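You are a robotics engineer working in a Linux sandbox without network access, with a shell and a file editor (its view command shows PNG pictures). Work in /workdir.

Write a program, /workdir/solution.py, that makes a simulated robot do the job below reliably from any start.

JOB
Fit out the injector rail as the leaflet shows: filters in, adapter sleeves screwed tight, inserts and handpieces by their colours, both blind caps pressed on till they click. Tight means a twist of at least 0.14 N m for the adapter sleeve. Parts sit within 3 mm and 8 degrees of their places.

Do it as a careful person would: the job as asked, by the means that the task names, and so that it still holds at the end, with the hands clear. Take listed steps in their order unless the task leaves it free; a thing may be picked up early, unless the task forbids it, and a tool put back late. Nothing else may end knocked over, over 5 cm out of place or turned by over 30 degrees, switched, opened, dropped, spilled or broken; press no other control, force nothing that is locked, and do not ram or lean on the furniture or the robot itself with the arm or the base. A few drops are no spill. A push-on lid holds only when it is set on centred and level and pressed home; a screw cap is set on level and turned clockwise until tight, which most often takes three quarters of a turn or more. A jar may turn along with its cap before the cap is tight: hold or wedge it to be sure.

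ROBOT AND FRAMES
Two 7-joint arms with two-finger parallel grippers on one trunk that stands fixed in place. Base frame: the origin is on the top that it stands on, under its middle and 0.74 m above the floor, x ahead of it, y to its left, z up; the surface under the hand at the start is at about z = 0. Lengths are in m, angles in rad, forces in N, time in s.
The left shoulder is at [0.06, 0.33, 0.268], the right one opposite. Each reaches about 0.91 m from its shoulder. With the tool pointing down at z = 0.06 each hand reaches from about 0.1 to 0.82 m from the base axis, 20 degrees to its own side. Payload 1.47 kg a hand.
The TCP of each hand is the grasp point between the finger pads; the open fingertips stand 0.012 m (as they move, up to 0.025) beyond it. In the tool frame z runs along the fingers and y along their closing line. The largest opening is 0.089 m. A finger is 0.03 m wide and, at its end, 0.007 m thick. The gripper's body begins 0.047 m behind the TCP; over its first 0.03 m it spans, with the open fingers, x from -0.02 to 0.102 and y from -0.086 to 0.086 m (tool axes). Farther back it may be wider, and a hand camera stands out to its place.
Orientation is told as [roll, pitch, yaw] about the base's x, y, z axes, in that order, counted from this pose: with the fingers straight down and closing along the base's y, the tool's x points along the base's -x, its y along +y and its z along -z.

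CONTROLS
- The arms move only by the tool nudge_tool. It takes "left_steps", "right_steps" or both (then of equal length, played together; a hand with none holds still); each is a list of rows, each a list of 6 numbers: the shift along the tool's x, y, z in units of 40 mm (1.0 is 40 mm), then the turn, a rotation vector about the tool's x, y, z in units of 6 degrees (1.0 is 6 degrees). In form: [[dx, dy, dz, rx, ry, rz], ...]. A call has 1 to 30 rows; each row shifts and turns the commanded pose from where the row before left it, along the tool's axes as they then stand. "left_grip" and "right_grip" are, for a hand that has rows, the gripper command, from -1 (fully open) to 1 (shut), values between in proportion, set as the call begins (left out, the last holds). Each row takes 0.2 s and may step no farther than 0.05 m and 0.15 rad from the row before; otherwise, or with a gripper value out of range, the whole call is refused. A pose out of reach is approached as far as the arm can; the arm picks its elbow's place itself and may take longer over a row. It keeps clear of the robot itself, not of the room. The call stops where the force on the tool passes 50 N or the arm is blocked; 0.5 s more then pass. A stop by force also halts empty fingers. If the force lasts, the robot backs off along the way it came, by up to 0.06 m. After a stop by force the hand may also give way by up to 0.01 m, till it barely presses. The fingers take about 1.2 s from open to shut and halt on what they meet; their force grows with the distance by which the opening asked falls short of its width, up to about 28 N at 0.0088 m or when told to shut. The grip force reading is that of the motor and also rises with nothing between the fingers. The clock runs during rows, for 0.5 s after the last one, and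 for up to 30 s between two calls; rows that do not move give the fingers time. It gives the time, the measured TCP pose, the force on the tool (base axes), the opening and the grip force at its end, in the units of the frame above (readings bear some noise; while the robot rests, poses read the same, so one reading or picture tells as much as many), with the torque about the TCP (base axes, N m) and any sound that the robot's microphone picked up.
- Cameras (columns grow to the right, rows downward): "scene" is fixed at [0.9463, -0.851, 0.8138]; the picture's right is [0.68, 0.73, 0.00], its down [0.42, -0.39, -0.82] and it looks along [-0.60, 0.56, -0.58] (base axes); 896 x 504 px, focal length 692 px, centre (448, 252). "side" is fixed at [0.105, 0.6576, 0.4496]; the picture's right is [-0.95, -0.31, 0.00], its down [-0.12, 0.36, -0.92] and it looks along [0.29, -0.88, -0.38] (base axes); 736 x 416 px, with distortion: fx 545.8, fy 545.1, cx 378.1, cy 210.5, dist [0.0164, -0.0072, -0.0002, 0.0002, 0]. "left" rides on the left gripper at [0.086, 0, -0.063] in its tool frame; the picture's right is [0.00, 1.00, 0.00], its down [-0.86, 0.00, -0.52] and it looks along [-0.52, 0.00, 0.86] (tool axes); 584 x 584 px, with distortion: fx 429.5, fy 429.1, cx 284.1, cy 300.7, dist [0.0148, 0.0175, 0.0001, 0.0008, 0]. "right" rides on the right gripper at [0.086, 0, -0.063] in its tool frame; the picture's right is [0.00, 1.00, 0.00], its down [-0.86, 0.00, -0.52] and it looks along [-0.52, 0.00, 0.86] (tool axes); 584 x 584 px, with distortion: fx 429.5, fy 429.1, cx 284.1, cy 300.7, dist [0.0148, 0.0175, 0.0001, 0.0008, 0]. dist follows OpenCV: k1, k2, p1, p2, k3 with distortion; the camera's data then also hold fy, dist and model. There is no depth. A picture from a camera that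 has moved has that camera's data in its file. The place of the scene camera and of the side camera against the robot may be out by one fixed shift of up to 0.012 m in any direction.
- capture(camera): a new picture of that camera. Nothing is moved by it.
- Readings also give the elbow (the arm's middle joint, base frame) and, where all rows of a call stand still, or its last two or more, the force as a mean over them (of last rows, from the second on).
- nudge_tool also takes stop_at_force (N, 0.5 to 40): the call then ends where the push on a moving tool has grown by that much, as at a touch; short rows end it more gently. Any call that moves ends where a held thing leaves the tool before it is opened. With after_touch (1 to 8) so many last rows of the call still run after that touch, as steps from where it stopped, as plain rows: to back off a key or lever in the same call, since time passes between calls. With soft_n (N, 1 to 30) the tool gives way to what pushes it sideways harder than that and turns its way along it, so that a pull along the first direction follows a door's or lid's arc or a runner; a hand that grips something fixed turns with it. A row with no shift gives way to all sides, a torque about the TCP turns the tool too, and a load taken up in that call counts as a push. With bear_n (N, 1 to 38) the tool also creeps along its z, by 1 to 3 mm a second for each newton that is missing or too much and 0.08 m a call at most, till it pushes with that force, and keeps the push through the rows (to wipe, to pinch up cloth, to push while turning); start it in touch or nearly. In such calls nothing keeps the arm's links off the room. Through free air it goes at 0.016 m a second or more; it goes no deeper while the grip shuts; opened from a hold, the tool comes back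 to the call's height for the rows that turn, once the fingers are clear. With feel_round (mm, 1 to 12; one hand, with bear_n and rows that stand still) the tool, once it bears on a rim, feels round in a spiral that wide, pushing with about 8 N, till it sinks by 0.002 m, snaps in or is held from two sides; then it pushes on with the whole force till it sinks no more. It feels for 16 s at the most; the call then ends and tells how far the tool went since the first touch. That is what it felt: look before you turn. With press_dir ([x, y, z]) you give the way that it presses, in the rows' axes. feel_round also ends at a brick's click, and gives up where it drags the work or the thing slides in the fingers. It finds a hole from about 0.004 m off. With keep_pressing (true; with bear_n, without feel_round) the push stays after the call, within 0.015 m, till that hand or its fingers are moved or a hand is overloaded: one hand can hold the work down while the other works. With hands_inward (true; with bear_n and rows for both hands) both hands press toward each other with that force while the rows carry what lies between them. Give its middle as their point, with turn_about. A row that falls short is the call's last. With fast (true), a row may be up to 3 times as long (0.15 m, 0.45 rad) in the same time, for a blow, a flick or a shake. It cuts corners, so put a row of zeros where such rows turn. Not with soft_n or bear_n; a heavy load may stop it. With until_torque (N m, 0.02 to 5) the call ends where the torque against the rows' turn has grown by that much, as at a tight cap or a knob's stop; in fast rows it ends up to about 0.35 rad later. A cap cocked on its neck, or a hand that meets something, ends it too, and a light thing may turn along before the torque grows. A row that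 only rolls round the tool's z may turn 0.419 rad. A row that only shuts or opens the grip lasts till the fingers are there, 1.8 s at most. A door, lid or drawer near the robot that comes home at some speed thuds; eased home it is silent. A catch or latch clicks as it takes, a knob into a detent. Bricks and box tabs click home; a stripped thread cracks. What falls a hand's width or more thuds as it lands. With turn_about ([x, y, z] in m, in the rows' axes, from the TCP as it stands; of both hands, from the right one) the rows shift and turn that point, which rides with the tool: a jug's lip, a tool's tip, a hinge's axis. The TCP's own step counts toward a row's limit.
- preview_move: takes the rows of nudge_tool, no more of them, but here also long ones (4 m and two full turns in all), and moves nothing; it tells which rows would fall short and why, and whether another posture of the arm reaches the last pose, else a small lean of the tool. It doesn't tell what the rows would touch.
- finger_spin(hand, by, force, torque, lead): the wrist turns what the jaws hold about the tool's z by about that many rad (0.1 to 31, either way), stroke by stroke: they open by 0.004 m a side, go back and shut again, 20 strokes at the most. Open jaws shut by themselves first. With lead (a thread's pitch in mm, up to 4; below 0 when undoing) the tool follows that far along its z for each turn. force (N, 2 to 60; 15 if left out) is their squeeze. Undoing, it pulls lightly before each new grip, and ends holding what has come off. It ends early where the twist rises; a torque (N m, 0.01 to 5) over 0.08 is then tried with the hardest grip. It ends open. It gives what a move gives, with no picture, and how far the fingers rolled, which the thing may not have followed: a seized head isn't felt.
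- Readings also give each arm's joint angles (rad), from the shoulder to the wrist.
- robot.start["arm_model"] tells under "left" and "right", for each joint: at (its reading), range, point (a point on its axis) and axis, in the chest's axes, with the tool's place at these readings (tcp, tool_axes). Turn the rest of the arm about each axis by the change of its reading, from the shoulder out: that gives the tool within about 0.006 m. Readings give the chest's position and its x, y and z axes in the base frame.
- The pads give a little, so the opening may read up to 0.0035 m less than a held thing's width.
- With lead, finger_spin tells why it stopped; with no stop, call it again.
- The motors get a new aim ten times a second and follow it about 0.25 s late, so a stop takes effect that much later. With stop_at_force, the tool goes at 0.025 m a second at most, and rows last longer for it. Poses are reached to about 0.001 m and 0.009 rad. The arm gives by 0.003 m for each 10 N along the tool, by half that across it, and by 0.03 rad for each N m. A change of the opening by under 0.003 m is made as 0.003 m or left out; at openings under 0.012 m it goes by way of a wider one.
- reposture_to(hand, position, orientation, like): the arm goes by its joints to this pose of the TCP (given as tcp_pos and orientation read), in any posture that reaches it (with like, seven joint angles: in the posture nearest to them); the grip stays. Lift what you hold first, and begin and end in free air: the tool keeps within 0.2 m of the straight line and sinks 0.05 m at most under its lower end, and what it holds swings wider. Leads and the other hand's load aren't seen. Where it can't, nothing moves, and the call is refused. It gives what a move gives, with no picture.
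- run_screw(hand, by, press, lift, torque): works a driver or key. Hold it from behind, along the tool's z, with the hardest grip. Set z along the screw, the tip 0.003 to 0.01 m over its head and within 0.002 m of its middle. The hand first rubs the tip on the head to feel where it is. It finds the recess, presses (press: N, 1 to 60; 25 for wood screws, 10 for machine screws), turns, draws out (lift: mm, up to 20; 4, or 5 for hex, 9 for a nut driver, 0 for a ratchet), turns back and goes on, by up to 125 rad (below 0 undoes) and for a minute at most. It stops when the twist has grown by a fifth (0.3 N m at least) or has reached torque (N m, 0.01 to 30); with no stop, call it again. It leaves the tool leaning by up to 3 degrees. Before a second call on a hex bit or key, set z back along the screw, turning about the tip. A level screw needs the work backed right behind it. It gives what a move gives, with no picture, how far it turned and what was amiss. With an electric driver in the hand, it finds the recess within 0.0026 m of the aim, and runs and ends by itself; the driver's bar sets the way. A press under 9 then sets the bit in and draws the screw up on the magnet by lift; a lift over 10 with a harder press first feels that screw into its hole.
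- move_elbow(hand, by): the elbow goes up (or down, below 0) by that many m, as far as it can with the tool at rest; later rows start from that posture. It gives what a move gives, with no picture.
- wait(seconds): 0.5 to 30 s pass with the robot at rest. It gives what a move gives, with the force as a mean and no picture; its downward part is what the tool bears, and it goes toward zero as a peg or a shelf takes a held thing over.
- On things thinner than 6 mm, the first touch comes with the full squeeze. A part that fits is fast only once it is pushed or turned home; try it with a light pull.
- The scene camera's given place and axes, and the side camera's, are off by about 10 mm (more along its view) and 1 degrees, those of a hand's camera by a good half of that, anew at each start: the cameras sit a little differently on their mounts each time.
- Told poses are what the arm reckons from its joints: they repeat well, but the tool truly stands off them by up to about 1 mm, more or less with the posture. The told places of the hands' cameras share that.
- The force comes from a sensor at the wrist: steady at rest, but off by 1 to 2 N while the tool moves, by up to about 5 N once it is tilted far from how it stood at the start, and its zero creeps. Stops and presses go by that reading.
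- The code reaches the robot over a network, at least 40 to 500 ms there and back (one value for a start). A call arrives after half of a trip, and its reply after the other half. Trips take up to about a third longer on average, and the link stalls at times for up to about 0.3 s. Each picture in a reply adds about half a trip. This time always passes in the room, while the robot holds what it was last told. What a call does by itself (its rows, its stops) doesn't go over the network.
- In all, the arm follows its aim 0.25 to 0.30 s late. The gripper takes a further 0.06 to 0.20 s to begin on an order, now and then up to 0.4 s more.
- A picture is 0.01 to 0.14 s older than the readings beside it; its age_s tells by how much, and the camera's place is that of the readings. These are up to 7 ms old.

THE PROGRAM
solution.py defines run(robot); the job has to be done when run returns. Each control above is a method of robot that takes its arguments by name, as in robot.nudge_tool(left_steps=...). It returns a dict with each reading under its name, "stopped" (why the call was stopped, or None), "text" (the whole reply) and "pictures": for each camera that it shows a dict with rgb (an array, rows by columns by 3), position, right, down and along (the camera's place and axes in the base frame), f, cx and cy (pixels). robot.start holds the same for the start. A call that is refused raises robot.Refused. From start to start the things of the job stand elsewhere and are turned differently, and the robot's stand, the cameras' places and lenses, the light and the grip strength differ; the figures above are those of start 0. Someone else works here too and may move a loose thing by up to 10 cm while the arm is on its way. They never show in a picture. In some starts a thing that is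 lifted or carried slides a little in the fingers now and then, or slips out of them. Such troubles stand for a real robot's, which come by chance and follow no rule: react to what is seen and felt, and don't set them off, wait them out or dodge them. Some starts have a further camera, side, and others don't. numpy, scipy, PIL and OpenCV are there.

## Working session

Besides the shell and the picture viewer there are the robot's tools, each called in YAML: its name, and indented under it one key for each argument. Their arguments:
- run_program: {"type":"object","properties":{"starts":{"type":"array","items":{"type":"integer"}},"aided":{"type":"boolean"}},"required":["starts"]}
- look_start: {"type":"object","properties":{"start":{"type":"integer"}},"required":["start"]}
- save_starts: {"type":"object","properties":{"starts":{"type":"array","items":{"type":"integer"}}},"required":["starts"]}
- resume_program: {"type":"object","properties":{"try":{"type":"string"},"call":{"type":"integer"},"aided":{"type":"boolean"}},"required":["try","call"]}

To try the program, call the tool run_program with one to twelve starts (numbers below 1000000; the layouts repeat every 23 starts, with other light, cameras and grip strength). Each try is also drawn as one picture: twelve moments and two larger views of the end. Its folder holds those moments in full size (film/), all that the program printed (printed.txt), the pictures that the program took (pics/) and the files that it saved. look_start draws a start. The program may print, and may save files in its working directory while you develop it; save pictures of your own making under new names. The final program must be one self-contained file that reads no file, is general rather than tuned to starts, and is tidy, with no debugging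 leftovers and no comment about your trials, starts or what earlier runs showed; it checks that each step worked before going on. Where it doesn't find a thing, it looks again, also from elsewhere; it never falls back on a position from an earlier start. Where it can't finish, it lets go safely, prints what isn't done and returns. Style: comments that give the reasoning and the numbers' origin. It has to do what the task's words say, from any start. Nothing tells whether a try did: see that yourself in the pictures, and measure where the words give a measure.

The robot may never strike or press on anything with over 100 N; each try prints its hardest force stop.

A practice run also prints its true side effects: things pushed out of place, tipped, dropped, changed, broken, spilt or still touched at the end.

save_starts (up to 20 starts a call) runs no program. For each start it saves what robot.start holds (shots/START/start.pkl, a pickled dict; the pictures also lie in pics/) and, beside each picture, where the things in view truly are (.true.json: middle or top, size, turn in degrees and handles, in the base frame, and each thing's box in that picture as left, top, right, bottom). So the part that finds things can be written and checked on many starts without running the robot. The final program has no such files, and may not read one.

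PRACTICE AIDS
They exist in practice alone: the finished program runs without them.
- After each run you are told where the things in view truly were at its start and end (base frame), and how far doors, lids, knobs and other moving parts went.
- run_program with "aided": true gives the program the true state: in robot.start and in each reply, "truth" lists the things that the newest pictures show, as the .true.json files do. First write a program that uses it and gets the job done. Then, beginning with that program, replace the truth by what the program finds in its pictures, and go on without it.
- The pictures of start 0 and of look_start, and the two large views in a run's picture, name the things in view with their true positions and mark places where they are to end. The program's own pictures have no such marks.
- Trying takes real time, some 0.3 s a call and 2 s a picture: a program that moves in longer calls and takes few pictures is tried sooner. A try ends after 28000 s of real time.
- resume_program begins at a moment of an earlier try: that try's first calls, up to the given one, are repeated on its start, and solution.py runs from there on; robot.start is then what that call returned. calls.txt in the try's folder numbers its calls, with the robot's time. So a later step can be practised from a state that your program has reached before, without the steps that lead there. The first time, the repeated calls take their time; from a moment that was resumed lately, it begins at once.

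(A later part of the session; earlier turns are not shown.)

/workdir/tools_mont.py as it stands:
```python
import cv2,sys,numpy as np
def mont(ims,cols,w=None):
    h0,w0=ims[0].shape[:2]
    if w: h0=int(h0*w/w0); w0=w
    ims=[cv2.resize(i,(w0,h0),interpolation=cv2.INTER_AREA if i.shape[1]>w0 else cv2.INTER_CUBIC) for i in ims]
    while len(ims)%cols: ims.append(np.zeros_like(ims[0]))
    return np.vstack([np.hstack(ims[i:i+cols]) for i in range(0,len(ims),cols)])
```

```bash
cd /workdir && cat src/d_find.py src/e_calibrate.py
```

```text
# ---------------------------------------------------------------------------------------------
# Finding things in pictures
# ---------------------------------------------------------------------------------------------

def face_of(view, part):
    """Points on the part that show its own colour: on its top, or on the near side of a handpiece's band."""
    kind = part.kind
    if kind is HANDPIECE:
        band = np.vstack([circle(kind.radius, z, 20) for z in (0.034, 0.037, 0.04)])
        return band[band[:, :2] @ apply(inv(part.pose), view.pos)[:2] > 0]
    return circle(kind.radius * (0.85 if kind is INSERT else 0.6), kind.height)


def fit_part(view, part, moved, spread, trials=None, above=-1.0):
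    """The part with its outline laid onto the picture's edges; its score is the share of the outline that fits.

    moved(x) is its pose for a few free numbers x, which are 0 for the pose it has and likely to lie within
    spread of that. The best of the trials for x is the start. The outline counts from z = above up.
    """
    x = np.zeros(len(spread))
    for reach in (3, 2, 1.5) if trials is None else (None, 3, 2, 1.5):
        points, tangents = part_outline(part.kind, apply(inv(moved(x)), view.pos))
        shown = view.sample(view.clear, view.project(apply(moved(x), points))) & (points[:, 2] > above)
        points, tangents = points[shown], tangents[shown]
        if len(points) < 10:
            return Part(part.kind, part.colour, part.pose)
        pixels, normals = view.trace(view.from_base @ moved(x), points, tangents)
        if reach is None:
            poses, face = [moved(trial) for trial in trials], face_of(view, part)
            merit = view.support(view.project([apply(pose, points) for pose in poses]), normals, 1.5).mean(1)
            if part.colour:
                merit += view.sample(view.colours[part.colour], view.project([apply(pose, face) for pose in poses])).mean(1)
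            x = trials[merit.argmax()]
            continue
        found, clear = view.edges(pixels, normals, reach)

        def misfit(y):
            return ((view.project(apply(moved(y), points)) - found) * normals).sum(1)[clear]

        # Neighbouring points err alike, so the outline counts as eight measurements, each good to half a pixel.
        weight = np.sqrt(8 / len(points))
        x = least_squares(lambda y: np.r_[weight * np.arctan(misfit(y) / 0.5), y / spread], x, x_scale=spread).x
    pixels, normals = view.trace(view.from_base @ moved(x), points, tangents)
    fits = (abs(misfit(x)) < 1) & (view.support(pixels, normals, 0.5)[clear] > 0.2)
    return Part(part.kind, part.colour, moved(x), float(fits.sum() / len(points)))


def looks_like(view, part):
    """Whether the part's outline fits well enough and its colours in the picture are those of its kind."""
    kind, face = part.kind, apply(part.pose, face_of(view, part))
    grey = view.at(view.grey, face)
    if part.score < 0.45 or len(grey) < 0.3 * len(face):
        return False
    if part.colour:
        return view.at(view.colours[part.colour], face).mean() > (0.5 if kind is HANDPIECE else 0.8)
    if view.at(view.vivid, face).mean() > 0.3:
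        return False
    if kind is CAP:
        return np.percentile(grey, 90) < 0.5
    if kind is FILTER:
        return np.percentile(grey, 10) > 0.75
    rim = view.at(view.grey, apply(part.pose, circle(0.0148, kind.height)))
    return len(rim) > 10 and np.percentile(rim, 75) > 0.65


def locate(view, part, within):
    """The upright part as this picture shows it, if it stands within that distance of where it is thought to be."""
    kind = part.kind
    step = max(0.001, 1.5 * norm(part.pos - view.pos) / view.lens[0, 0])
    span = np.linspace(-within, within, 1 + 2 * int(np.ceil(within / step)))
    fitted = part.pos[2] > 0.02
    hidden = kind.mouth - kind.seat if fitted and kind not in (SLEEVE, CAP) else kind.sunk
    seen = fit_part(view, part, lambda x: frame([x[0], x[1], 0]) @ part.pose, [0.01, 0.01], grid(span, span), hidden)
    # On the grey bench a cap shows nearly all of its outline, other black things up to 0.7 of it.
    return seen if looks_like(view, seen) and (fitted or kind is not CAP or seen.score > 0.75) else None


def see_held(view, part):
    """The held part as it sits now: it may have slid between the pads or swung about them."""
    pads = view.hand @ frame(apply(inv(view.hand) @ part.pose, UP * part.kind.reach))

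    def moved(x):
        return pads @ frame([x[0], 0, x[1]], [0, x[2], 0]) @ inv(pads) @ part.pose

    seen = fit_part(view, part, moved, [0.0005, 0.001, 0.02])
    if seen.score < 0.8:
        trials = grid(np.arange(-0.004, 0.0041, 0.001), np.arange(-0.006, 0.0121, 0.001), np.arange(-0.3, 0.31, 0.06))
        slid = fit_part(view, part, moved, [0.001, 0.005, 0.1], trials)
        if slid.score > seen.score + 0.15:
            seen = slid
    return seen


def find_parts(view):
    """All parts that wait upright in this picture."""
    guesses = [(SLEEVE, "", middle) for _, middle in view.rings(0.0418, 0.0128, 0.0162, 0.33)]
    guesses += [(CAP, "", middle) for _, middle in view.rings(0.012, 0.0125, 0.015, 0.2)]
    guesses += [(FILTER, "", middle) for _, middle in view.rings(0.027, 0.0045, 0.0065, 0.4)]
    for colour, mask in view.colours.items():
        guesses += [(INSERT, colour, middle) for middle in view.blobs(mask, 0.018, 2e-4, 15e-4)]
        for middle in view.blobs(mask, 0.043, 2e-5, 3.5e-4):
            # Only the band's near side shows, so the axis lies about 7 mm behind the patch.
            away = (middle - view.pos) * [1, 1, 0]
            guesses.append((HANDPIECE, colour, middle + 0.007 * away / norm(away)))
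    parts = []
    for kind, colour, middle in guesses:
        part = locate(view, Part(kind, colour, frame([*middle[:2], kind.rest])), 0.006 if colour or kind is CAP else 0.002)
        if part and in_its_place(view, part):
            parts.append(part)
    return parts


def in_its_place(view, part):
    """Whether grey lies round the part, dark grey for those in holders: teeth and printed pictures have none."""
    radius, top = {FILTER: (0.012, 0.012), HANDPIECE: (0.018, 0.03)}.get(part.kind, (0.024, 0.0))
    round_it = circle(radius, top) + part.pos * [1, 1, 0]
    fitting = view.at((view.grey < (0.72 if part.kind.sunk else 9)) & ~view.vivid, round_it)
    return len(fitting) > 20 and fitting.mean() > 0.55


def find_rail(view):
    """The rail's pose, with x away from the robot, from a row of six evenly spaced port rims; or None."""
    rims = np.array([middle for _, middle in view.rings(PORTS[0, 2], 0.006, 0.0098, 0.3)[:30]])
    best, best_support = None, 0.3
    for a, b in combinations(rims, 2):
        # Before it is calibrated, a camera's scale may be off by 7 %. Glare may hide one of the rims.
        scale = norm(b - a) / 0.3
        if abs(scale - 1) > 0.1 or (norm(np.linspace(a, b, 6)[:, None] - rims, axis=2).min(1) < 0.004).sum() < 5:
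            continue
        across = np.cross(b - a, UP)
        across *= np.sign(across @ (a + b))
        rail = frame((a + b) / 2 * [1, 1, 0], UP * np.arctan2(across[1], across[0]))
        # A loose part may stand in line with the ports, so the rail's edges must show at both ends.
        ends = [strokes([[(x, end * 0.13, 0.032), (x, end * 0.18, 0.032)] for x in (-0.02, 0.02)], 0.004) for end in (-1, 1)]
        support = min(view.support(*view.trace(view.from_base @ rail, points * [scale, scale, 1], tangents), 1.5).mean()
                      for points, tangents in ends)
        if support > best_support:
            best, best_support = rail, support
    return best


def finger_misfit(views, mount, reach):
    """Finds the fingers' edges near where this mount puts them; gives their misfit (pixels) for any mount."""
    matches = []
    for view in views:
        points, tangents = finger_outline(view.width)
        pixels, normals = view.trace(inv(mount), points, tangents)
        found, clear = view.edges(pixels, normals, reach)
        matches.append((points[clear], found[clear], normals[clear]))
    points, found, normals = map(np.vstack, zip(*matches))
    return lambda other: ((views[0].pixels(apply(inv(other), points)) - found) * normals).sum(1)


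def mount_from_fingers(views):
    """The camera's pose in the tool frame, from pictures of its own fingers at several openings."""
    # The told place is off by up to 10 mm across the view and 20 mm along it, and its axes by about 0.01 rad.
    across = np.arange(-0.016, 0.0161, 0.0012)
    shifts, support = grid(across, across, np.arange(-0.03, 0.031, 0.003)), 0
    for view in views:
        points, tangents = (rows[::3] for rows in finger_outline(view.width))
        _, normals = view.trace(inv(CAMERA), points, tangents)
        support += view.support(view.pixels(apply(inv(CAMERA), points) - shifts[:, None]), normals, 3).mean(1)
    x = np.r_[shifts[support.argmax()], 0, 0, 0]
    for reach in (6, 4, 2, 2):
        misfit = finger_misfit(views, CAMERA @ frame(x[:3], x[3:]), reach)
        x = least_squares(lambda y: np.r_[misfit(CAMERA @ frame(y[:3], y[3:])) / 0.3, y[3:] / 0.01], x,
                          loss="cauchy", x_scale=1e-3).x
    return CAMERA @ frame(x[:3], x[3:])


def port_near(view, point, within):
    """The middle of the bare port's rim that this picture shows within that distance of the point, or None."""
    if view.sees(point + circle(0.012)):
        for _, middle in view.rings(point[2], 0.006, 0.0098, 0.35, point, within + 0.015):
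            if apart(middle, point) < within:
                return middle
    return None


def mount_and_rail(views, mount, rail):
    """Refines both from pictures of the rail at four turns of the wrist.

    The fingers alone leave the camera's pitch uncertain by 0.01 rad; the ports must stay put while the
    wrist turns, which settles it. The weights are the scatter of each kind of measurement.
    """
    for within in (0.025, 0.006):
        sightings = []
        for view in views:
            view.set_mount(mount)
            for k, point in enumerate(apply(rail, PORTS)):
                middle = port_near(view, point, within)
                if middle is not None:
                    sightings.append((view, k, view.project(middle)))
        if len({view for view, _, _ in sightings}) < 3 or len({k for _, k, _ in sightings}) < 3:
            raise Setback("too few of the rail's ports showed to calibrate a camera")
        fingers = finger_misfit(views, mount, 2)

        def misfit(x):
            moved, ports = mount @ frame(x[:3], x[3:6]), apply(rail @ frame(x[6:9], UP * x[9]), PORTS)
            seen = [view.pixels(apply(inv(view.hand @ moved), ports[k])) - pixel for view, k, pixel in sightings]
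            return np.r_[fingers(moved), np.ravel(seen) / 0.5, x[8] / 0.0006]

        x = least_squares(misfit, np.zeros(10), loss="soft_l1", x_scale=1e-3).x
        mount, rail = mount @ frame(x[:3], x[3:6]), rail @ frame([x[6], x[7], 0], UP * x[9])
    return mount, rail


def read_labels(views, rail):
    """The colours of the labels under the four middle ports, on the rail's -x side; None unless all show."""
    colours = []
    for port in PORTS[1:5]:
        label = apply(rail, grid([-0.0204], port[1] + np.linspace(-0.01, 0.01, 7), [0.017, 0.02, 0.023]))
        facing = [view for view in views if apply(inv(rail), view.pos)[0] < -0.05]
        votes = {colour: sum(view.at(view.colours[colour], label).sum() for view in facing) for colour in HUES}
        colour = max(votes, key=votes.get)
        if votes[colour] < max(10, 0.7 * sum(votes.values())):
            return None
        colours.append(colour)
    return colours if len(set(colours)) == 4 else None


def textured_points(views):
    """Points in space that two of the pictures show alike; most are print on a leaflet."""
    sift, features, points = cv2.SIFT_create(contrastThreshold=0.03), [], [np.zeros((0, 3))]
    for view in views:
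        keys, looks = sift.detectAndCompute(np.uint8(np.clip(150 * view.grey, 0, 255)), np.uint8(view.clear))
        if len(keys) > 2:
            features.append((view, view.rays([key.pt for key in keys]), looks))
    for (a, rays_a, looks_a), (b, rays_b, looks_b) in combinations(features, 2):
        pairs = [(best.queryIdx, best.trainIdx) for best, second in cv2.BFMatcher().knnMatch(looks_a, looks_b, k=2)
                 if best.distance < 0.8 * second.distance]
        if pairs and norm(b.pos - a.pos) > 0.06:
            u, v = rays_a[[i for i, _ in pairs]], rays_b[[j for _, j in pairs]]
            normal = np.cross(u, v)
            square = (normal ** 2).sum(1) + 1e-12
            depth = (np.cross(b.pos - a.pos, v) * normal).sum(1) / square
            meet = (abs(normal @ (b.pos - a.pos)) < 0.003 * np.sqrt(square)) & (depth > 0.1) & (depth < 0.8)
            points.append(a.pos + u[meet] * depth[meet, None])
    return np.vstack(points)


def find_leaflet(views):
    """The leaning leaflet: its pose (on its lower edge, y along it, z up the sheet) and half width; or None."""
    points = textured_points(views)
    points = points[(points[:, 2] > 0.01) & (points[:, 2] < 0.35)]
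    if len(points) < 30:
        return None
    a, b, c = points[np.random.default_rng(0).integers(len(points), size=(3, 2000))]
    normals = np.cross(b - a, c - a)
    normals /= norm(normals, axis=1, keepdims=True) + 1e-12
    on_plane = abs(normals @ points.T - (normals * a).sum(1, keepdims=True)) < 0.004
    on_plane[(abs(normals[:, 2]) < 0.3) | (abs(normals[:, 2]) > 0.7)] = False   # it leans by 17 to 45 degrees
    sheet = points[on_plane[on_plane.sum(1).argmax()]]
    if len(sheet) < 30:
        return None
    middle = sheet.mean(0)
    normal = np.linalg.svd(sheet - middle, full_matrices=False)[2][2]
    normal *= -np.sign(normal[2])
    pose = frame(middle, UP * np.arctan2(normal[1], normal[0])) @ frame(turn=[0, -np.arcsin(normal[2]), 0])
    ends = np.percentile(apply(inv(pose), sheet)[:, 1], [1, 99])
    # Up to 0.045 of blank margin lies beyond the print.
    return pose @ frame([0, ends.mean(), -middle[2] / pose[2, 2]]), np.ptp(ends) / 2 + 0.045
```

```bash
cd /workdir && cat src/f_arm.py src/g_bench.py
```

```text
# ---------------------------------------------------------------------------------------------
# The arms
# ---------------------------------------------------------------------------------------------

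DOWN = np.diag([-1.0, 1.0, -1.0, 1.0])   # the tool's pose at orientation [0, 0, 0]
TRAVEL = 0.33       # reposture_to may sink by 0.05: from here the fingertips still clear all that stands on the bench
WIDEST = 0.0889


def tool_pose(point, yaw, pitch=0.0):
    """The tool pointing down; it looks towards yaw, and a pitch below 0 leans it towards its camera."""
    return frame(point, UP * yaw) @ frame(turn=[0, pitch, 0]) @ DOWN


def yaw_of(pose):
    return np.arctan2(-pose[0, 1], pose[1, 1])


def backed(pose, distance):
    return pose @ frame([0, 0, -distance])


def backed_to(pose, z):
    """The pose drawn back along the fingers until the TCP is at least that high."""
    return backed(pose, max(0.0, z - pose[2, 3]) / -pose[2, 2])


def grip_pose(kind, point, yaw, pitch=0.0):
    """The tool's pose with the part that stands on this point between its fingertips."""
    # A leaning finger dips a corner, so it takes the short parts a little higher.
    tips = point + UP * (kind.reach + 0.008 * abs(np.tan(pitch)) * (kind.height < 0.03))
    return backed(tool_pose(tips, yaw, pitch), tip_depth(2 * kind.radius))


class Arm:
    """One arm with its hand and camera. aim is the commanded pose, from which nudge_tool counts its rows."""

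    def __init__(self, robot, side):
        self.robot, self.side = robot, side
        model, chest = robot.start["arm_model"][side], np.array(robot.start["chest position"])
        self.zero, self.limits = np.array(model["at"]), np.array(model["range"])
        # Rows stop turning the wrist at about 2.65 rad, and a straighter elbow than 0.8 rad moves poorly.
        self.limits[6], self.limits[3, 0] = (-2.65, 2.65), 0.8
        self.pivots = np.array(model["point"]) + chest
        self.axes = np.array(model["axis"]) / norm(model["axis"], axis=1, keepdims=True)
        self.tcp, self.tool = np.array(model["tcp"]) + chest, Rotation.from_matrix(np.transpose(model["tool_axes"]))
        self.base = self.pivots[0] * [1, 1, 0]
        self.sign = np.sign(self.base[1])
        self.mount, self.offsets = CAMERA, []
        self.read(robot.start)
        self.aim = self.pose

    def read(self, reply):
        self.pose = frame(reply[self.side + "_tcp_pos"],
                          Rotation.from_euler("xyz", reply[self.side + "_orientation"]).as_rotvec()) @ DOWN
        self.width, self.force = reply[self.side + "_width"], np.array(reply[self.side + "_contact_force"])
        self.stopped, self.heard = reply.get("stopped") or "", str(reply.get("heard") or "")
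        self.text = reply["text"]

    def look(self):
        """A picture. The hand's pose is taken from the picture's own data, as the arm may have settled since."""
        picture = self.robot.capture(camera=self.side)["pictures"][self.side]
        turn = Rotation.from_matrix(np.c_[picture["right"], picture["down"], picture["along"]] @ CAMERA[:3, :3].T)
        self.offsets.append(turn.inv().apply(picture["position"] - self.pose[:3, 3]))
        self.pose = frame(picture["position"] - turn.apply(np.median(self.offsets, axis=0)), turn.as_rotvec())
        return View(picture, self.pose, self.width, self.mount)

    def bearing(self, pose):
        """Where the tool is round the arm's column, and how the wrist is turned against that (0 to 2 pi)."""
        azimuth = np.arctan2(*(pose[:3, 3] - self.base)[1::-1])
        return azimuth, (yaw_of(pose) - azimuth) % (2 * np.pi)

    def posture(self, pose):
        """Rough joint angles for this pose, with the elbow up and the wrist away from its stops."""
        azimuth, wrist = self.bearing(pose)
        return [-self.sign * azimuth, -0.2, 0.0, 2.4, 0.0, 0.9, self.sign * (wrist - np.pi)]

    def leeway(self, poses):
        """For each pose, the least angle that a joint has left to its stops; -1 where it is out of reach."""
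        poses = np.array(poses)
        wanted, q = Rotation.from_matrix(poses[:, :3, :3]), np.array([self.posture(pose) for pose in poses])
        for _ in range(20):
            turn, shift, pivots, axes = Rotation.identity(len(q)), 0, [], []
            for pivot, axis, angle in zip(self.pivots, self.axes, (q - self.zero).T):
                pivots.append(turn.apply(pivot) + shift)
                axes.append(turn.apply(axis))
                turn = turn * Rotation.from_rotvec(np.outer(angle, axis))
                shift = pivots[-1] - turn.apply(pivot)
            tcp = turn.apply(self.tcp) + shift
            # The seventh equation keeps the elbow in the upright plane; 0.3 m weighs a turn against a shift.
            error = np.c_[poses[:, :3, 3] - tcp, 0.3 * (wanted * (turn * self.tool).inv()).as_rotvec(), -0.1 * q[:, 2]]
            rates = np.stack([np.c_[np.cross(axis, tcp - pivot), 0.3 * axis, np.full(len(q), 0.1 * (k == 2))]
                              for k, (pivot, axis) in enumerate(zip(pivots, axes))], axis=1)
            step = np.linalg.solve(rates @ rates.transpose(0, 2, 1) + 1e-4 * np.eye(7), rates @ error[..., None])[..., 0]
            q = np.clip(q + step / np.maximum(1, abs(step).max(1, keepdims=True) / 0.5), *self.limits.T)
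        left = np.minimum(q - self.limits[:, 0], self.limits[:, 1] - q)
        return np.where(abs(error).max(1) < 0.001, left.min(1), -1.0)

    def nudge(self, rows, **options):
        self.read(self.robot.nudge_tool(**{self.side + "_steps": rows}, **options))

    def rows(self, poses, step):
        rows, last = [], self.aim
        for pose in poses:
            shift, turn = apply(inv(last), pose[:3, 3]), turn_between(last, pose)
            count = max(1, int(np.ceil(max(norm(shift) / step, norm(turn) / 0.14))))
            rows += [np.r_[shift @ frame(turn=turn * k / count)[:3, :3] / 0.04, turn / np.radians(6)] / count
                     for k in range(count)]
            last = pose
        return np.array(rows).tolist()

    def move(self, *poses, step=0.04, **options):
        """Goes straight from pose to pose; False if it was stopped on the way."""
        rows = self.rows(poses, step)
        for first in range(0, len(rows), 30):
            self.nudge(rows[first:first + 30], **options)
            if self.stopped:
                self.aim = self.pose
                return False
        self.aim = poses[-1]
        return True

    def go(self, *poses, **options):
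        """A move through free air, which has to arrive."""
        if not self.move(*poses, **options) or norm((self.pose - self.aim)[:3, 3]) > 0.006:
            self.aim = self.pose
            raise Setback(f"the {self.side} arm did not get through: {self.stopped or 'it fell short'}")

    def feel(self, *poses, force=4.0):
        """A slow move that ends at the first touch; True if there was one."""
        return not self.move(*poses, step=0.004, stop_at_force=force)

    def press(self, force, **options):
        """Pushes straight down with that force; gives the deepest pose, and comes off the push again."""
        self.nudge([[0.0] * 6] * 6, bear_n=force, press_dir=(-self.aim[2, :3]).tolist(), **options)
        self.aim = self.pose
        return self.pose

    def open_to(self, width):
        self.nudge([[0.0] * 6], **{self.side + "_grip": float(np.clip(1 - 2 * width / WIDEST, -1, 1))})

    def reposture(self, pose):
        try:
            self.read(self.robot.reposture_to(
                hand=self.side, position=pose[:3, 3].tolist(), like=np.array(self.posture(pose)).tolist(),
                orientation=Rotation.from_matrix((pose @ DOWN)[:3, :3]).as_euler("xyz").tolist()))
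        except self.robot.Refused as refusal:
            raise Setback(f"the {self.side} arm can't get there: {refusal}") from refusal
        self.aim = pose
        if self.stopped or norm((self.pose - pose)[:3, 3]) > 0.006:
            self.aim = self.pose
            raise Setback(f"the {self.side} arm did not get there: {self.stopped}")

    def rise(self):
        if self.pose[2, 3] < TRAVEL - 0.01:
            self.move(backed_to(self.aim, TRAVEL))

    def park(self):
        """Out of the other arm's way, high above its own end of the bench."""
        self.rise()
        self.reposture(tool_pose(self.base + [0.24, self.sign * 0.17, 0.36], np.pi))

    def arc(self, start, end):
        """Poses from one to the other on a curve round the column, with the wrist turning the way that is open."""
        (azimuth, wrist), (to_azimuth, to_wrist) = self.bearing(start), self.bearing(end)
        radius, to_radius = apart(start[:3, 3], self.base), apart(end[:3, 3], self.base)
        swing, spin = to_azimuth - azimuth, to_azimuth + to_wrist - azimuth - wrist
        count = 1 + int(max(abs(spin) / 0.135, norm([swing * max(radius, to_radius), to_radius - radius]) / 0.038))
        poses = []
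        for share in np.arange(1, count) / count:
            angle, out = azimuth + share * swing, radius + share * (to_radius - radius)
            pose = frame(turn=UP * share * spin) @ start
            pose[:3, 3] = self.base + [out * np.cos(angle), out * np.sin(angle), start[2, 3]]
            poses.append(pose)
        return poses + [end]


# ---------------------------------------------------------------------------------------------
# What stands where, and how near the hand comes to it
# ---------------------------------------------------------------------------------------------

def block(pose, half_x, half_y, low, high, rounding=0.0):
    """A box about the pose's z axis, grown sideways by rounding (a cylinder if it is only that)."""
    return inv(pose @ frame([0, 0, (low + high) / 2])), np.array([half_x, half_y, (high - low) / 2]), rounding


def clearance(points, blocks):
    """For each set of points (the last axis but one), its least distance from the blocks; 0 or less inside.

    Heights are known better than places, so a gap above a block counts double.
    """
    least = np.full(points.shape[:-2], np.inf)
    for into, half, rounding in blocks:
        out = np.maximum(abs(apply(into, points)) - half, 0)
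        side = np.hypot(out[..., 0], out[..., 1]) - rounding
        distance = np.where(out[..., 2] > 0, np.hypot(np.maximum(side, 0), 2 * out[..., 2]), side)
        least = np.minimum(least, distance.min(-1))
    return least


def skin(x, y, z, step):
    """Points on the faces of the box that spans these ranges."""
    points = grid(*[np.linspace(low, high, 2 + int((high - low) / step)) for low, high in (x, y, z)])
    return points[((points == points.min(0)) | (points == points.max(0))).any(1)]


@lru_cache
def hand_points(width):
    """The hand's surface in the tool frame, as measured in the other hand's pictures."""
    y, z = width / 2, tip_depth(width)
    half = np.vstack([skin((-0.016, 0.016), (y, y + 0.007), (z - 0.04, z), 0.009),              # finger
                      skin((-0.01, 0.01), (y + 0.007, y + 0.014), (z - 0.04, z - 0.01), 0.011),
                      skin((-0.014, 0.014), (y + 0.007, y + 0.02), (z - 0.055, z - 0.04), 0.015),  # its hinge
                      grid([-0.007, 0.007], [y + 0.026], [z - 0.056]),                           # the outer link
                      grid([-0.007, 0.007], [y + 0.032], [z - 0.063]),
                      grid([-0.007, 0.007], [y + 0.037], [z - 0.071]),
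                      grid([-0.007, 0.007], [y + 0.042], [z - 0.08, z - 0.095])])
    return np.vstack([half, half * [1, -1, 1],
                      skin((-0.024, 0.024), (-0.04, 0.04), (-0.07, -0.047), 0.025),      # the body
                      skin((-0.037, 0.037), (-0.053, 0.053), (-0.16, -0.08), 0.03),
                      skin((-0.053, -0.03), (-0.018, 0.018), (-0.118, -0.077), 0.03),
                      skin((0.08, 0.114), (-0.015, 0.015), (-0.1, -0.06), 0.02),        # the camera and its bracket
                      grid([0.06], [-0.015, 0.015], [-0.105]),
                      *[circle(0.047, z, 12) for z in (-0.19, -0.23, -0.27)]])            # the wrist


def held_points(kind, held):
    return apply(held, np.vstack([circle(kind.radius, z, 8) for z in (0, kind.reach)]))


class Bench:
    """All that is known of the things on the bench."""

    def __init__(self, arms):
        self.rail, self.loose, self.fitted, self.holders, self.boards = None, [], [], [], []
        # The robot's own mast between the arms, and their columns with the shoulders on top.
        self.robot = [block(np.eye(4), 0, 0, 0, 0.08, 0.047), block(np.eye(4), 0, 0, 0, 1, 0.022),
                      block(frame([-0.022, 0, 0]), 0.063, 0, 0.095, 0.125, 0.031)]
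        for arm in arms:
            self.robot += [block(frame(arm.base), 0, 0, 0, 0.17, 0.065), block(frame(arm.base), 0, 0, 0.17, 0.33, 0.085)]

    def rail_blocks(self):
        blocks = [block(self.rail, 0.02, 0.18, 0, 0.032), block(self.rail @ frame([0, -0.19, 0]), 0.008, 0.013, 0, 0.025)]
        blocks += [block(self.rail @ frame([0, y, 0]), 0.046, 0.0125, 0, 0.012) for y in (-0.12, 0.12)]
        return blocks + [block(self.rail @ frame(port), 0, 0, -0.02, 0, 0.01) for port in PORTS]

    @staticmethod
    def part_blocks(part):
        kind = part.kind
        if kind is not HANDPIECE:
            return [block(part.pose, 0, 0, 0, kind.height, kind.radius)]
        # It tapers above the grip, and its head stands 0.0155 off the axis, towards its own -x.
        return [block(part.pose, 0, 0, 0, 0.07, kind.radius),
                block(part.pose @ frame([-0.0078, 0, 0]), 0.0078, 0, 0.07, kind.height, 0.006)]

    def blocks(self, near=None, but=()):
        blocks = self.robot + self.boards + self.holders + self.rail_blocks()
        for part in self.loose + self.fitted:
            if part not in but and (near is None or apart(part.pos, near) < 0.2):
                blocks += self.part_blocks(part)
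        return blocks

    def note(self, view):
        """Adds the parts that this picture shows. What it misses is kept until a close look fails too."""
        screens = self.robot + self.boards + self.rail_blocks() + sum(map(self.part_blocks, self.fitted), [])
        for part in sorted(find_parts(view), key=lambda part: part.score):
            # What would lie in or behind a known thing is that thing, taken for a part on the bench.
            sight = np.linspace(part.pos + UP * min(part.kind.height, 0.037), view.pos, 80)
            if min(clearance(sight, screens), clearance(part.pos[None], screens) - part.kind.radius / 2) < 0.002:
                continue
            rivals = [old for old in self.loose if apart(old.pos, part.pos) < old.kind.radius + part.kind.radius - 0.004]
            if all(str(old) == str(part) or old.score < part.score for old in rivals):
                self.loose = [old for old in self.loose if old not in rivals] + [part]
                part.pose[:3, :3] = self.rail[:3, :3]

    def waiting(self, kind, colour=""):
        return [part for part in self.loose if part.kind is kind and part.colour == colour]

    def add_holders(self):
        """The tray and the stand lie under the rows of filters and handpieces."""
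        for kind, half_width, overhang, height in ((FILTER, 0.015, 0.022, 0.012), (HANDPIECE, 0.023, 0.026, 0.03)):
            row = [part.pos * [1, 1, 0] for part in self.loose if part.kind is kind]
            for a, b in combinations(row, 2):
                if apart(a, b) < 0.06:
                    pose = frame((a + b) / 2, UP * np.arctan2(*(b - a)[1::-1]))
                    self.holders.append(block(pose, apart(a, b) / 2 + overhang, half_width, 0, height))
```

```bash
cd /workdir && cat src/h_job.py; cat dev/tail.py; cat dev/cut.sh; cat dev/v3.py
```

```text
# ---------------------------------------------------------------------------------------------
# The job
# ---------------------------------------------------------------------------------------------

YAWS = np.radians(np.arange(0, 360, 10))
PITCHES = np.radians([0, -10, 10, -18, 18, -26, -34, -42])   # the hand leans only where it can't get there upright
HOVER = 0.055   # from this high over its seat, a held part no longer hides the seat from the camera


def turned_by(yaws, other):
    return abs((yaws - other + np.pi) % (2 * np.pi) - np.pi)


class Job:
    def __init__(self, robot):
        self.robot = robot
        self.arms = [Arm(robot, "left"), Arm(robot, "right")]
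        self.arm = None     # the arm that is at work; the other one is parked
        self.bench = Bench(self.arms)
        self.ports = {}     # for each arm, where its own joints and camera put the ports
        self.colours = None

    def bring(self, arm, pose):
        """Takes an empty hand to a pose high above the bench."""
        if self.arm not in (None, arm):
            self.arm.park()
        self.arm = arm
        arm.rise()
        arm.reposture(pose)

    # ---- Looking round ----

    def look_from(self, spot, pitch, yaw=None):
        """A picture from 0.42 above this spot, by the arm and the turn of the wrist that come easiest."""
        options = []
        for arm in self.arms:
            poses = [tool_pose([*spot[:2], 0.42], turn, pitch) @ frame(-CAMERA[:3, 3]) for turn in YAWS]
            points = np.array([apply(pose, hand_points(WIDEST)) for pose in poses])
            leeway = np.where(clearance(points, self.bench.robot) > 0.03, arm.leeway(poses), -1)
            costs = (0 if yaw is None else turned_by(YAWS, yaw)) + 0.6 * (arm is not self.arm) - np.minimum(leeway, 0.6)
            options += [(cost, arm, pose) for cost, pose, left in zip(costs, poses, leeway) if left > 0.1]
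        for _, arm, pose in sorted(options, key=lambda option: option[0])[:12:4]:
            try:
                self.bring(arm, pose)
                return arm.look()
            except Setback:
                continue
        return None

    def calibrate(self, arm, rail):
        """Four pictures from over the rail's middle, each at another opening and a quarter turn on."""
        middle, views = rail[:3, 3], []
        azimuth, _ = arm.bearing(rail)
        self.bring(arm, tool_pose(middle + UP * TRAVEL, azimuth + np.pi / 4))
        for quarter, width in enumerate((WIDEST, 0.065, 0.045, 0.03)):
            arm.open_to(width)
            arm.reposture(tool_pose(middle + UP * 0.19, azimuth + np.pi / 4 + quarter * np.pi / 2))
            views.append(arm.look())
        arm.mount, rail = mount_and_rail(views, mount_from_fingers(views), rail)
        for view in views:
            view.set_mount(arm.mount)
        arm.open_to(WIDEST)
        return rail, views

    def survey_rail(self):
        """Finds the rail, calibrates both cameras over it and reads its labels."""
        for spot in grid([0.26, 0.4, 0.15], [-0.1, 0.1, 0, -0.28, 0.28]):
            view = self.look_from(spot, 0.35, np.pi / 2)
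            rail = view and find_rail(view)
            if rail is None:
                continue
            try:
                rails, views = {}, []
                for arm in sorted(self.arms, key=lambda arm: arm is not self.arm):
                    rails[arm], seen = self.calibrate(arm, rail)
                    rail, views = rails[arm], views + seen
            except Setback:
                continue
            for side in (np.eye(4), frame(turn=UP * np.pi)):
                self.colours = read_labels(views, rail @ side)
                if self.colours:
                    self.bench.rail = rail @ side
                    self.ports = {arm: apply(rails[arm] @ side, PORTS) for arm in self.arms}
                    return
        raise Setback("the rail with its four coloured labels was not found")

    def survey_parts(self):
        """Slanting pictures along the rail show the parts, the handpieces' bands and the leaflet behind them."""
        bench, rail = self.bench, self.bench.rail
        stations = np.linspace(-0.3, 0.3, 5) * np.sign((rail[:3, 3] - self.arm.base) @ rail[:3, 1])
        views = [self.look_from(apply(rail, [-0.1, y, 0]), 0.17, yaw_of(rail)) for y in stations]
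        views = [view for view in views if view]
        leaflet = find_leaflet(views)
        if leaflet:
            bench.boards = [block(leaflet[0] @ frame([0.047, 0, 0]), 0.05, leaflet[1], -0.01, 0.31)]
        for view in views:
            bench.note(view)
        bench.add_holders()

    def find(self, kind, colour):
        """A waiting part of this sort. If none is known, it looks from more places, and from other sides."""
        spots = [apply(self.bench.rail, [x, y, 0]) for x in (-0.08, 0.14, -0.3) for y in (-0.26, 0.26, 0, -0.48, 0.48)]
        for spot in spots:
            if self.bench.waiting(kind, colour):
                break
            view = self.look_from(spot, 0.3, yaw_of(self.bench.rail))
            if view:
                self.bench.note(view)
        return self.bench.waiting(kind, colour)

    # ---- Planning ----

    def costs(self, arm, poses, width, ways, but=()):
        """How awkward each of these tool poses is, and inf where it won't do.

        ways(pose) gives the poses on the way to it, the highest last. Less than 12 mm between the hand and
        anything else costs, and so does a joint within 0.4 rad of its stop.
        """
        paths = np.array([[pose, *ways(pose)] for pose in poses])
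        leeway = np.minimum(arm.leeway(paths[:, 0]), arm.leeway(paths[:, -1]))
        costs, able = np.full(len(poses), np.inf), leeway > 0.02
        if able.any():
            points = np.array([np.vstack([apply(pose, hand_points(width)) for pose in path]) for path in paths[able]])
            room = clearance(points, self.bench.blocks(paths[0, 0, :3, 3], but))
            cost = np.maximum(0.012 - room, 0) / 0.004 + np.maximum(0.4 - leeway[able], 0)
            costs[able] = np.where((room > 0.0005) & (points[..., 2].min(1) > 0.001), cost, np.inf)
        return costs

    def taking_costs(self, arm, part, grips):
        def ways(grip):
            lifted = raised(grip, part.kind.sunk + 0.005)
            return [backed(lifted, back) for back in (0.0, 0.04, 0.09, 0.15)] + [backed_to(grip, TRAVEL)]

        costs = self.costs(arm, grips, part.kind.opening, ways, [part])
        if part.kind is HANDPIECE:
            # Its head has to point roughly along the pads, or it meets the finger links.
            askew = np.arcsin(abs(np.array(grips)[:, :3, 1] @ part.pose[:3, 0]))
            costs = np.where(askew < np.radians(35), costs + 2 * askew, np.inf)
        return costs

    def plan(self, parts, port, failed):
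        """The best way to bring one of these parts to the port: (arm, part, grip pose, yaw at the port)."""
        kind, best = parts[0].kind, (np.inf, None)
        for pitch in PITCHES:
            if best[0] < 4 * abs(pitch) + 0.3:
                break
            for arm in self.arms:
                seat = np.r_[self.ports[arm][port, :2], kind.seat]
                giving = self.costs(arm, [grip_pose(kind, seat, yaw, pitch) for yaw in YAWS], kind.opening,
                                    lambda pose: [raised(pose, 0.04), raised(pose, kind.mouth - kind.seat + HOVER)],
                                    self.on_port(port))
                for part in parts if np.isfinite(giving).any() else []:
                    grips = [grip_pose(kind, part.pos, yaw, pitch) for yaw in YAWS]
                    taking = self.taking_costs(arm, part, grips)
                    for other, grip in failed:
                        if other is arm and apart(grip[:3, 3], part.pos) < 0.03:
                            taking += [3 * np.exp(-(norm(turn_between(grip, new)) / 0.5) ** 2) for new in grips]
                    turn = turned_by(YAWS[:, None], YAWS)
                    # A handpiece keeps its heading, as on the leaflet; the other parts are round.
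                    total = taking[:, None] + giving + np.where(turn > 0.01, np.inf if kind is HANDPIECE else 0.1 * turn, 0)
                    i, j = np.unravel_index(total.argmin(), total.shape)
                    cost = total[i, j] + 4 * abs(pitch) + 0.25 * (arm is not self.arm)
                    if cost < best[0]:
                        best = cost, (arm, part, grips[i], YAWS[j])
        return best[1]

    def on_port(self, port):
        return [part for part in self.bench.fitted if apart(part.pos, apply(self.bench.rail, PORTS[port])) < 0.01]

    # ---- One part from the bench to the rail ----

    def pick(self, arm, part, grip):
        """Takes the part and lifts it free; gives its pose in the tool frame."""
        kind, bench = part.kind, self.bench
        self.bring(arm, backed_to(grip, TRAVEL))
        bench.note(arm.look())
        part = min(bench.waiting(kind, part.colour) + [part], key=lambda now: apart(now.pos, part.pos) + (now is part))
        if not np.isfinite(self.taking_costs(arm, part, [grip])[0]):
            raise Setback("something has been moved into the way")
        arm.open_to(kind.opening)
        above = kind.height - kind.reach + 0.025
        arm.go(backed(grip, above / -grip[2, 2]))
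        seen = locate(arm.look(), part, 0.008)
        bench.loose = [other for other in bench.loose if other is not part] + [seen] * (seen is not None)
        if seen is None:
            raise Setback("it is not where it was")
        grip = grip_pose(kind, seen.pos, yaw_of(grip), np.arcsin(grip[2, 0]))
        if arm.feel(backed(grip, above - 0.015), grip) and norm((arm.pose - grip)[:3, 3]) > 0.002:
            raise Setback("the fingers met something on the way down")
        held = inv(arm.pose) @ seen.pose
        held[1, 3] = 0    # the pads centre it
        arm.open_to(kind.hold)
        if not self.holding(arm, kind):
            raise Setback("the fingers did not close on it")
        bench.loose.remove(seen)
        arm.go(raised(grip, kind.sunk + 0.005), step=0.015)
        return held

    @staticmethod
    def holding(arm, kind):
        """The pads give by up to 3.5 mm, and the handpieces taper at the grip."""
        return kind.hold > 0 or -0.005 < arm.width - 2 * kind.radius < 0.002

    def carry(self, arm, kind, held, goal):
        """Round the column to the goal, as low as is safe, so that a part that slips has little way to fall."""
        body, blocks = np.vstack([hand_points(2 * kind.radius), held_points(kind, held)]), self.bench.blocks()
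        ways = []
        for z in np.arange(goal[2, 3], TRAVEL + 0.04, 0.03):
            start = backed_to(arm.aim, z)
            way = [start] + arm.arc(start, raised(goal, start[2, 3] - goal[2, 3]))
            if arm.leeway(way).min() > 0:
                ways.append((clearance(np.vstack([apply(pose, body) for pose in way[1:]]), blocks), way))
                if ways[-1][0] > 0.02:
                    break
        if not ways:
            raise Setback("there is no way to carry it over")
        arm.go(*max(ways, key=lambda way: way[0])[1], goal)

    def seat_seen(self, arm, view, kind, port):
        """Corrects this arm's idea of the port by what lies right under the held part."""
        expected = self.ports[arm][port]
        below = self.on_port(port)
        if not below:
            middle = port_near(view, expected, 0.003)
        else:
            top = below[-1]
            seen = locate(view, Part(top.kind, top.colour, frame([*expected[:2], top.kind.seat])), 0.003)
            # A filter has play in its port and shows its middle poorly.
            middle = seen.pos if seen and top.kind is not FILTER and apart(seen.pos, expected) < 0.003 else None
        if middle is not None:
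            self.ports[arm][port, :2] = middle[:2]
        return np.r_[self.ports[arm][port, :2], kind.seat]

    def set_in(self, arm, part, held, port):
        """Lowers the held part until it rests in or on its seat."""
        kind = part.kind
        for attempt in range(4):
            view = arm.look()
            if not self.holding(arm, kind):
                raise Setback("it has slipped out of the fingers")
            see_held(view, Part(kind, part.colour, view.hand @ held))
            seat = self.seat_seen(arm, view, kind, port)
            upright = arm.aim @ held
            lean = np.cross(upright[:3, 2], UP)
            upright = frame(turn=lean) @ upright
            upright[:3, 3] = seat
            goal = upright @ inv(held)
            arm.go(raised(goal, kind.mouth - kind.seat + 0.012), step=0.015)
            arm.feel(raised(goal, -0.004))
            gap = (arm.pose @ held)[2, 3] - kind.seat
            if gap > kind.slack and attempt > 0:
                arm.press(8, feel_round=4)
                gap = (arm.pose @ held)[2, 3] - kind.seat
            if gap < kind.slack:
                return gap
            arm.move(raised(goal, kind.mouth - kind.seat + HOVER))
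        raise Setback("it does not go in")

    def let_go(self, arm, kind):
        """Opens the hand and goes straight up until the fingertips are 0.04 over the part."""
        arm.open_to(kind.opening)
        arm.move(raised(arm.aim, kind.height - kind.reach + 0.04), step=0.02)
        arm.aim = arm.pose

    def screw(self, arm):
        for _ in range(3):
            arm.press(6)
            arm.read(self.robot.finger_spin(hand=arm.side, by=30.0, force=15, torque=0.22, lead=1.5))
            arm.aim = arm.pose
            if "torque asked" in arm.text:
                return
        raise Setback("it does not tighten")

    def press_home(self, arm, kind, port, force):
        """Presses on the part's top with the shut fingertips; gives how far the top then stands above its place."""
        top = np.r_[self.ports[arm][port, :2], kind.seat + kind.height]
        pose = backed(tool_pose(top, yaw_of(arm.aim)), tip_depth(0))
        arm.open_to(0)
        arm.go(raised(pose, 0.02), step=0.015)
        arm.feel(raised(pose, -0.004))
        arm.press(force)
        heard = arm.heard
        arm.move(raised(pose, 0.015), step=0.015)
        arm.feel(raised(pose, -0.004))
        gap = arm.pose[2, 3] - pose[2, 3]
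        arm.move(raised(pose, 0.05))
        arm.open_to(kind.opening)
        return gap, heard

    def check(self, arm, part, port):
        return locate(arm.look(), Part(part.kind, part.colour, frame([*self.ports[arm][port, :2], part.kind.seat])), 0.004)

    def fit(self, kind, colour, port):
        """Brings one part to the port and makes it fast; whether that was done."""
        failed = []
        for _ in range(6):
            parts = self.find(kind, colour)
            plan = parts and self.plan(parts, port, failed)
            if not plan:
                return False
            arm, part, grip, yaw = plan
            try:
                held = self.pick(arm, part, grip)
                hover = np.r_[self.ports[arm][port, :2], kind.mouth + HOVER]
                goal = frame(turn=UP * (yaw - yaw_of(grip))) @ grip
                goal[:3, 3] += hover - (goal @ held)[:3, 3]
                self.carry(arm, kind, held, goal)
                self.set_in(arm, part, held, port)
                if kind is SLEEVE:
                    self.screw(arm)
                elif kind in (FILTER, HANDPIECE):
                    arm.press(5 if kind is FILTER else 12)
                self.let_go(arm, kind)
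                if kind in (CAP, INSERT):
                    self.press_home(arm, kind, port, 38 if kind is CAP else 15)
                self.check(arm, part, port)
                self.bench.fitted.append(Part(kind, colour, self.bench.rail @ frame([0, PORTS[port, 1], kind.seat])))
                return True
            except Setback as setback:
                print(f"{part}: {setback}")
                failed.append((arm, grip))
                arm.open_to(kind.opening)
        return False

    def work(self):
        for arm in self.arms[::-1]:
            arm.move(raised(arm.aim, max(0.0, 0.36 - arm.aim[2, 3])))
            arm.park()
        self.survey_rail()
        self.survey_parts()
        middle = list(enumerate(self.colours, start=1))
        steps = [(FILTER, "", port) for port, _ in middle] + [(SLEEVE, "", port) for port, _ in middle]
        steps += [(CAP, "", 0), (CAP, "", 5)]
        steps += [(kind, colour, port) for kind in (INSERT, HANDPIECE) for port, colour in middle]
        for step in steps:
            if not self.fit(*step):
                print("not done:", step[1], step[0].name, step[2])
        self.arm.park()


def run(robot):
    Job(robot).work()


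# ================= development logging (not part of the final program) =================
import sys as _sys, pickle as _pickle, time as _time, traceback as _tb
np.set_printoptions(precision=4, suppress=True, linewidth=200)
_run, _LOG = run, []
_out = None
def log(*a): print(*a, file=_out, flush=True)
class _Proxy:
    def __init__(s, r): s._r = r; s.n = 0; s.start = r.start; s.Refused = r.Refused; s.clock = 0
    def __getattr__(s, name):
        f = getattr(s._r, name)
        def call(**k):
            s.n += 1
            who = '/'.join(x.name for x in _tb.extract_stack()[-6:-1] if x.name not in ('nudge', 'move', 'wrapped', 'run', '<module>'))
            try: d = f(**k)
            except s.Refused as e:
                log(s.n, name, who, 'REFUSED', e); raise
            if name in ('capture', 'preview_move'): return d
            side = k.get('hand') or ('left' if 'left_steps' in k else 'right')
            opts = {a: (round(b, 2) if isinstance(b, float) else b) for a, b in k.items() if a not in ('hand', 'position', 'orientation', 'like', 'press_dir') and not a.endswith('steps')}
            s.clock = d['clock']
            log(s.n, f"{d['clock']:.0f}s", side[0], who[-40:], opts or '', np.array(d[side + '_tcp_pos']), 'w', d[side + '_width'], d[side + '_grip_force'], 'F', np.array(d[side + '_contact_force']),
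                'q7', round(d[side + '_joint angles'][6], 1), (d.get('stopped') or '')[:150], d.get('heard') or '', *[f'{x}={d[x]}' for x in ('fingers rolled', 'strokes') if x in d])
            return d
        return call
_look = Arm.look
def _look2(self):
    v = _look(self); v.n = self.robot.n
    _LOG.append(dict(n=v.n, side=self.side, hand=v.hand, w=v.width, mount=self.mount, aim=self.aim, who=[x.name for x in _tb.extract_stack()[-4:-1]]))
    log(v.n, '  look', self.side[0], 'pose-aim', np.round((self.pose - self.aim)[:3, 3] * 1e3, 1), np.round(turn_between(self.aim, self.pose) * 1e3, 0))
    return v
Arm.look = _look2
def _fmt(x):
    if isinstance(x, Part): return f'<{x} {x.pos} {x.score:.2f}>'
    if isinstance(x, np.ndarray) and x.shape == (4, 4): return f'{x[:3, 3]}r{np.round(cv2.Rodrigues(x[:3, :3].copy())[0].ravel(), 3)}'
    if isinstance(x, (list, tuple)): return '(' + ' '.join(map(_fmt, x)) + ')'
    if isinstance(x, View): return 'view'
    if isinstance(x, Kind): return x.name
    if isinstance(x, Arm): return x.side
    if isinstance(x, float): return f'{x:.4f}'
    return '' if isinstance(x, (Job, Bench)) else str(x)
def _wrap(owner, name, args=True):
    f = getattr(owner, name, None) if owner else globals().get(name)
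    if f is None: return
    def wrapped(*a, **k):
        inner = any(x.name == 'find_parts' for x in _tb.extract_stack()[-3:])
        t = _time.process_time()
        try: r = f(*a, **k)
        except Setback as e:
            log('    ', name, 'SETBACK', e); raise
        if not inner: log('    ', name, _fmt(a) if args else '', '->', _fmt(r), f'{_time.process_time() - t:.1f}s')
        return r
    if owner: setattr(owner, name, wrapped)
    else: globals()[name] = wrapped
for _n in ('find_rail', 'mount_and_rail', 'read_labels', 'find_leaflet'): _wrap(None, _n, False)
for _n in ('locate', 'see_held'): _wrap(None, _n)
for _n in ('plan', 'fit', 'seat_seen', 'pick', 'set_in', 'screw', 'press_home', 'check', 'carry'): _wrap(Job, _n)
_init = Job.__init__
def _init2(self, robot):
    global _job
    _init(self, robot); _job = self
Job.__init__ = _init2
def run(robot):
    global _out
    _out = open('out.txt', 'w')
    try: _run(_Proxy(robot))
    except Exception: log(_tb.format_exc()); print(_tb.format_exc()[-600:])
    log('loose', _fmt(_job.bench.loose))
    _pickle.dump(dict(views=_LOG, rail=_job.bench.rail, mounts={a.side: a.mount for a in _job.arms}), open('log.pkl', 'wb'))
#!/bin/bash
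# cut.sh run from to : compact view of the log between two call numbers
awk -v a=$2 -v b=$3 '$1 ~ /^[0-9]+$/ {n=$1} n>=a && n<=b' /workdir/runs/$1/out.txt | sed -E 's/ +/ /g; s/\[ /[/g; s/ \]/]/g; s/r\[[^]]*\]//g; s/(fit|work)\///g; s/stop_at_force/saf/' | cut -c1-${4:-230}
import sys,glob,json; sys.path.insert(0,'/workdir')
for f in sorted(glob.glob('/workdir/src/[a-y]_*.py')): exec(compile(open(f).read(),f,'exec'))
import pickle,time
from tools_mont import mont
np.set_printoptions(precision=4, suppress=True, linewidth=170)
def load(p): return pickle.load(open(p,'rb'))
def show(s,pts=(),scale=1,col=(0,0,255),im=None):
    if im is None: im=cv2.resize(np.clip(s.rgb[...,::-1]*150,0,255).astype(np.uint8),None,fx=scale,fy=scale,interpolation=cv2.INTER_CUBIC)
    for p in pts:
        if np.all(np.abs(p)<2000): cv2.circle(im,(int((p[0]+.5)*scale*16-8),int((p[1]+.5)*scale*16-8)),12,col,-1,cv2.LINE_AA,4)
    return im
def crop(v,part,txt='',n=200):
    p,t=part_outline(part.kind,apply(inv(part.pose),v.pos)); u=v.project(apply(part.pose,p)); sc=n/max(np.ptp(u,axis=0).max()*1.8,40)
    im=cv2.getRectSubPix(show(v,u,sc),(n,n),tuple(map(float,(u.min(0)+u.max(0))/2*sc))); cv2.putText(im,txt,(2,12),0,0.4,(0,255,255),1); return im
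def views_of(L,side,names=None,mount=CAMERA):
    L=[l for l in L if l['side']==side]; rot=lambda p:Rotation.from_matrix(np.c_[p['right'],p['down'],p['along']]).as_matrix()@CAMERA[:3,:3].T
    off=np.median([rot(l['pic']).T@(l['pic']['position']-l['p']) for l in L],0); out=[]
    for l in L:
        if names and l['name'] not in names: continue
        h=np.eye(4); h[:3,:3]=rot(l['pic']); h[:3,3]=l['pic']['position']-h[:3,:3]@off
        v=View(l['pic'],h,l['w'],mount); v.l=l; out.append(v)
    return out
def truth(s):
    T={}
    for f in glob.glob(f'/workdir/shots/{s%23}/pics/*.true.json'):
        d=json.load(open(f)); d=d if isinstance(d,list) else d.get('things',d)
        for t in d: T[t['name'],tuple(t['centre'])]=1
    return list(T)
def picfiles(run): return sorted([f[:-4] for f in glob.glob(f'/workdir/runs/{run}/pics/*.png') if not f.split('/')[-1].startswith('000')],key=lambda f:int(f.split('/')[-1].split('_')[0]))
def pic(f):
    d=json.load(open(f+'.json')); d['rgb']=cv2.imread(f+'.png')[...,::-1]; return d
def runviews(run,pred=lambda l:True,final=False):
    G=load(f'/workdir/runs/{run}/log.pkl'); out=[]
    for l,f in zip(G['views'],picfiles(run)):
        if pred(l):
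            v=View(pic(f),l['hand'],l['w'],G['mounts'][l['side']] if final else l['mount']); v.l=l; v.n=l['n']; out.append(v)
    return out,G
```

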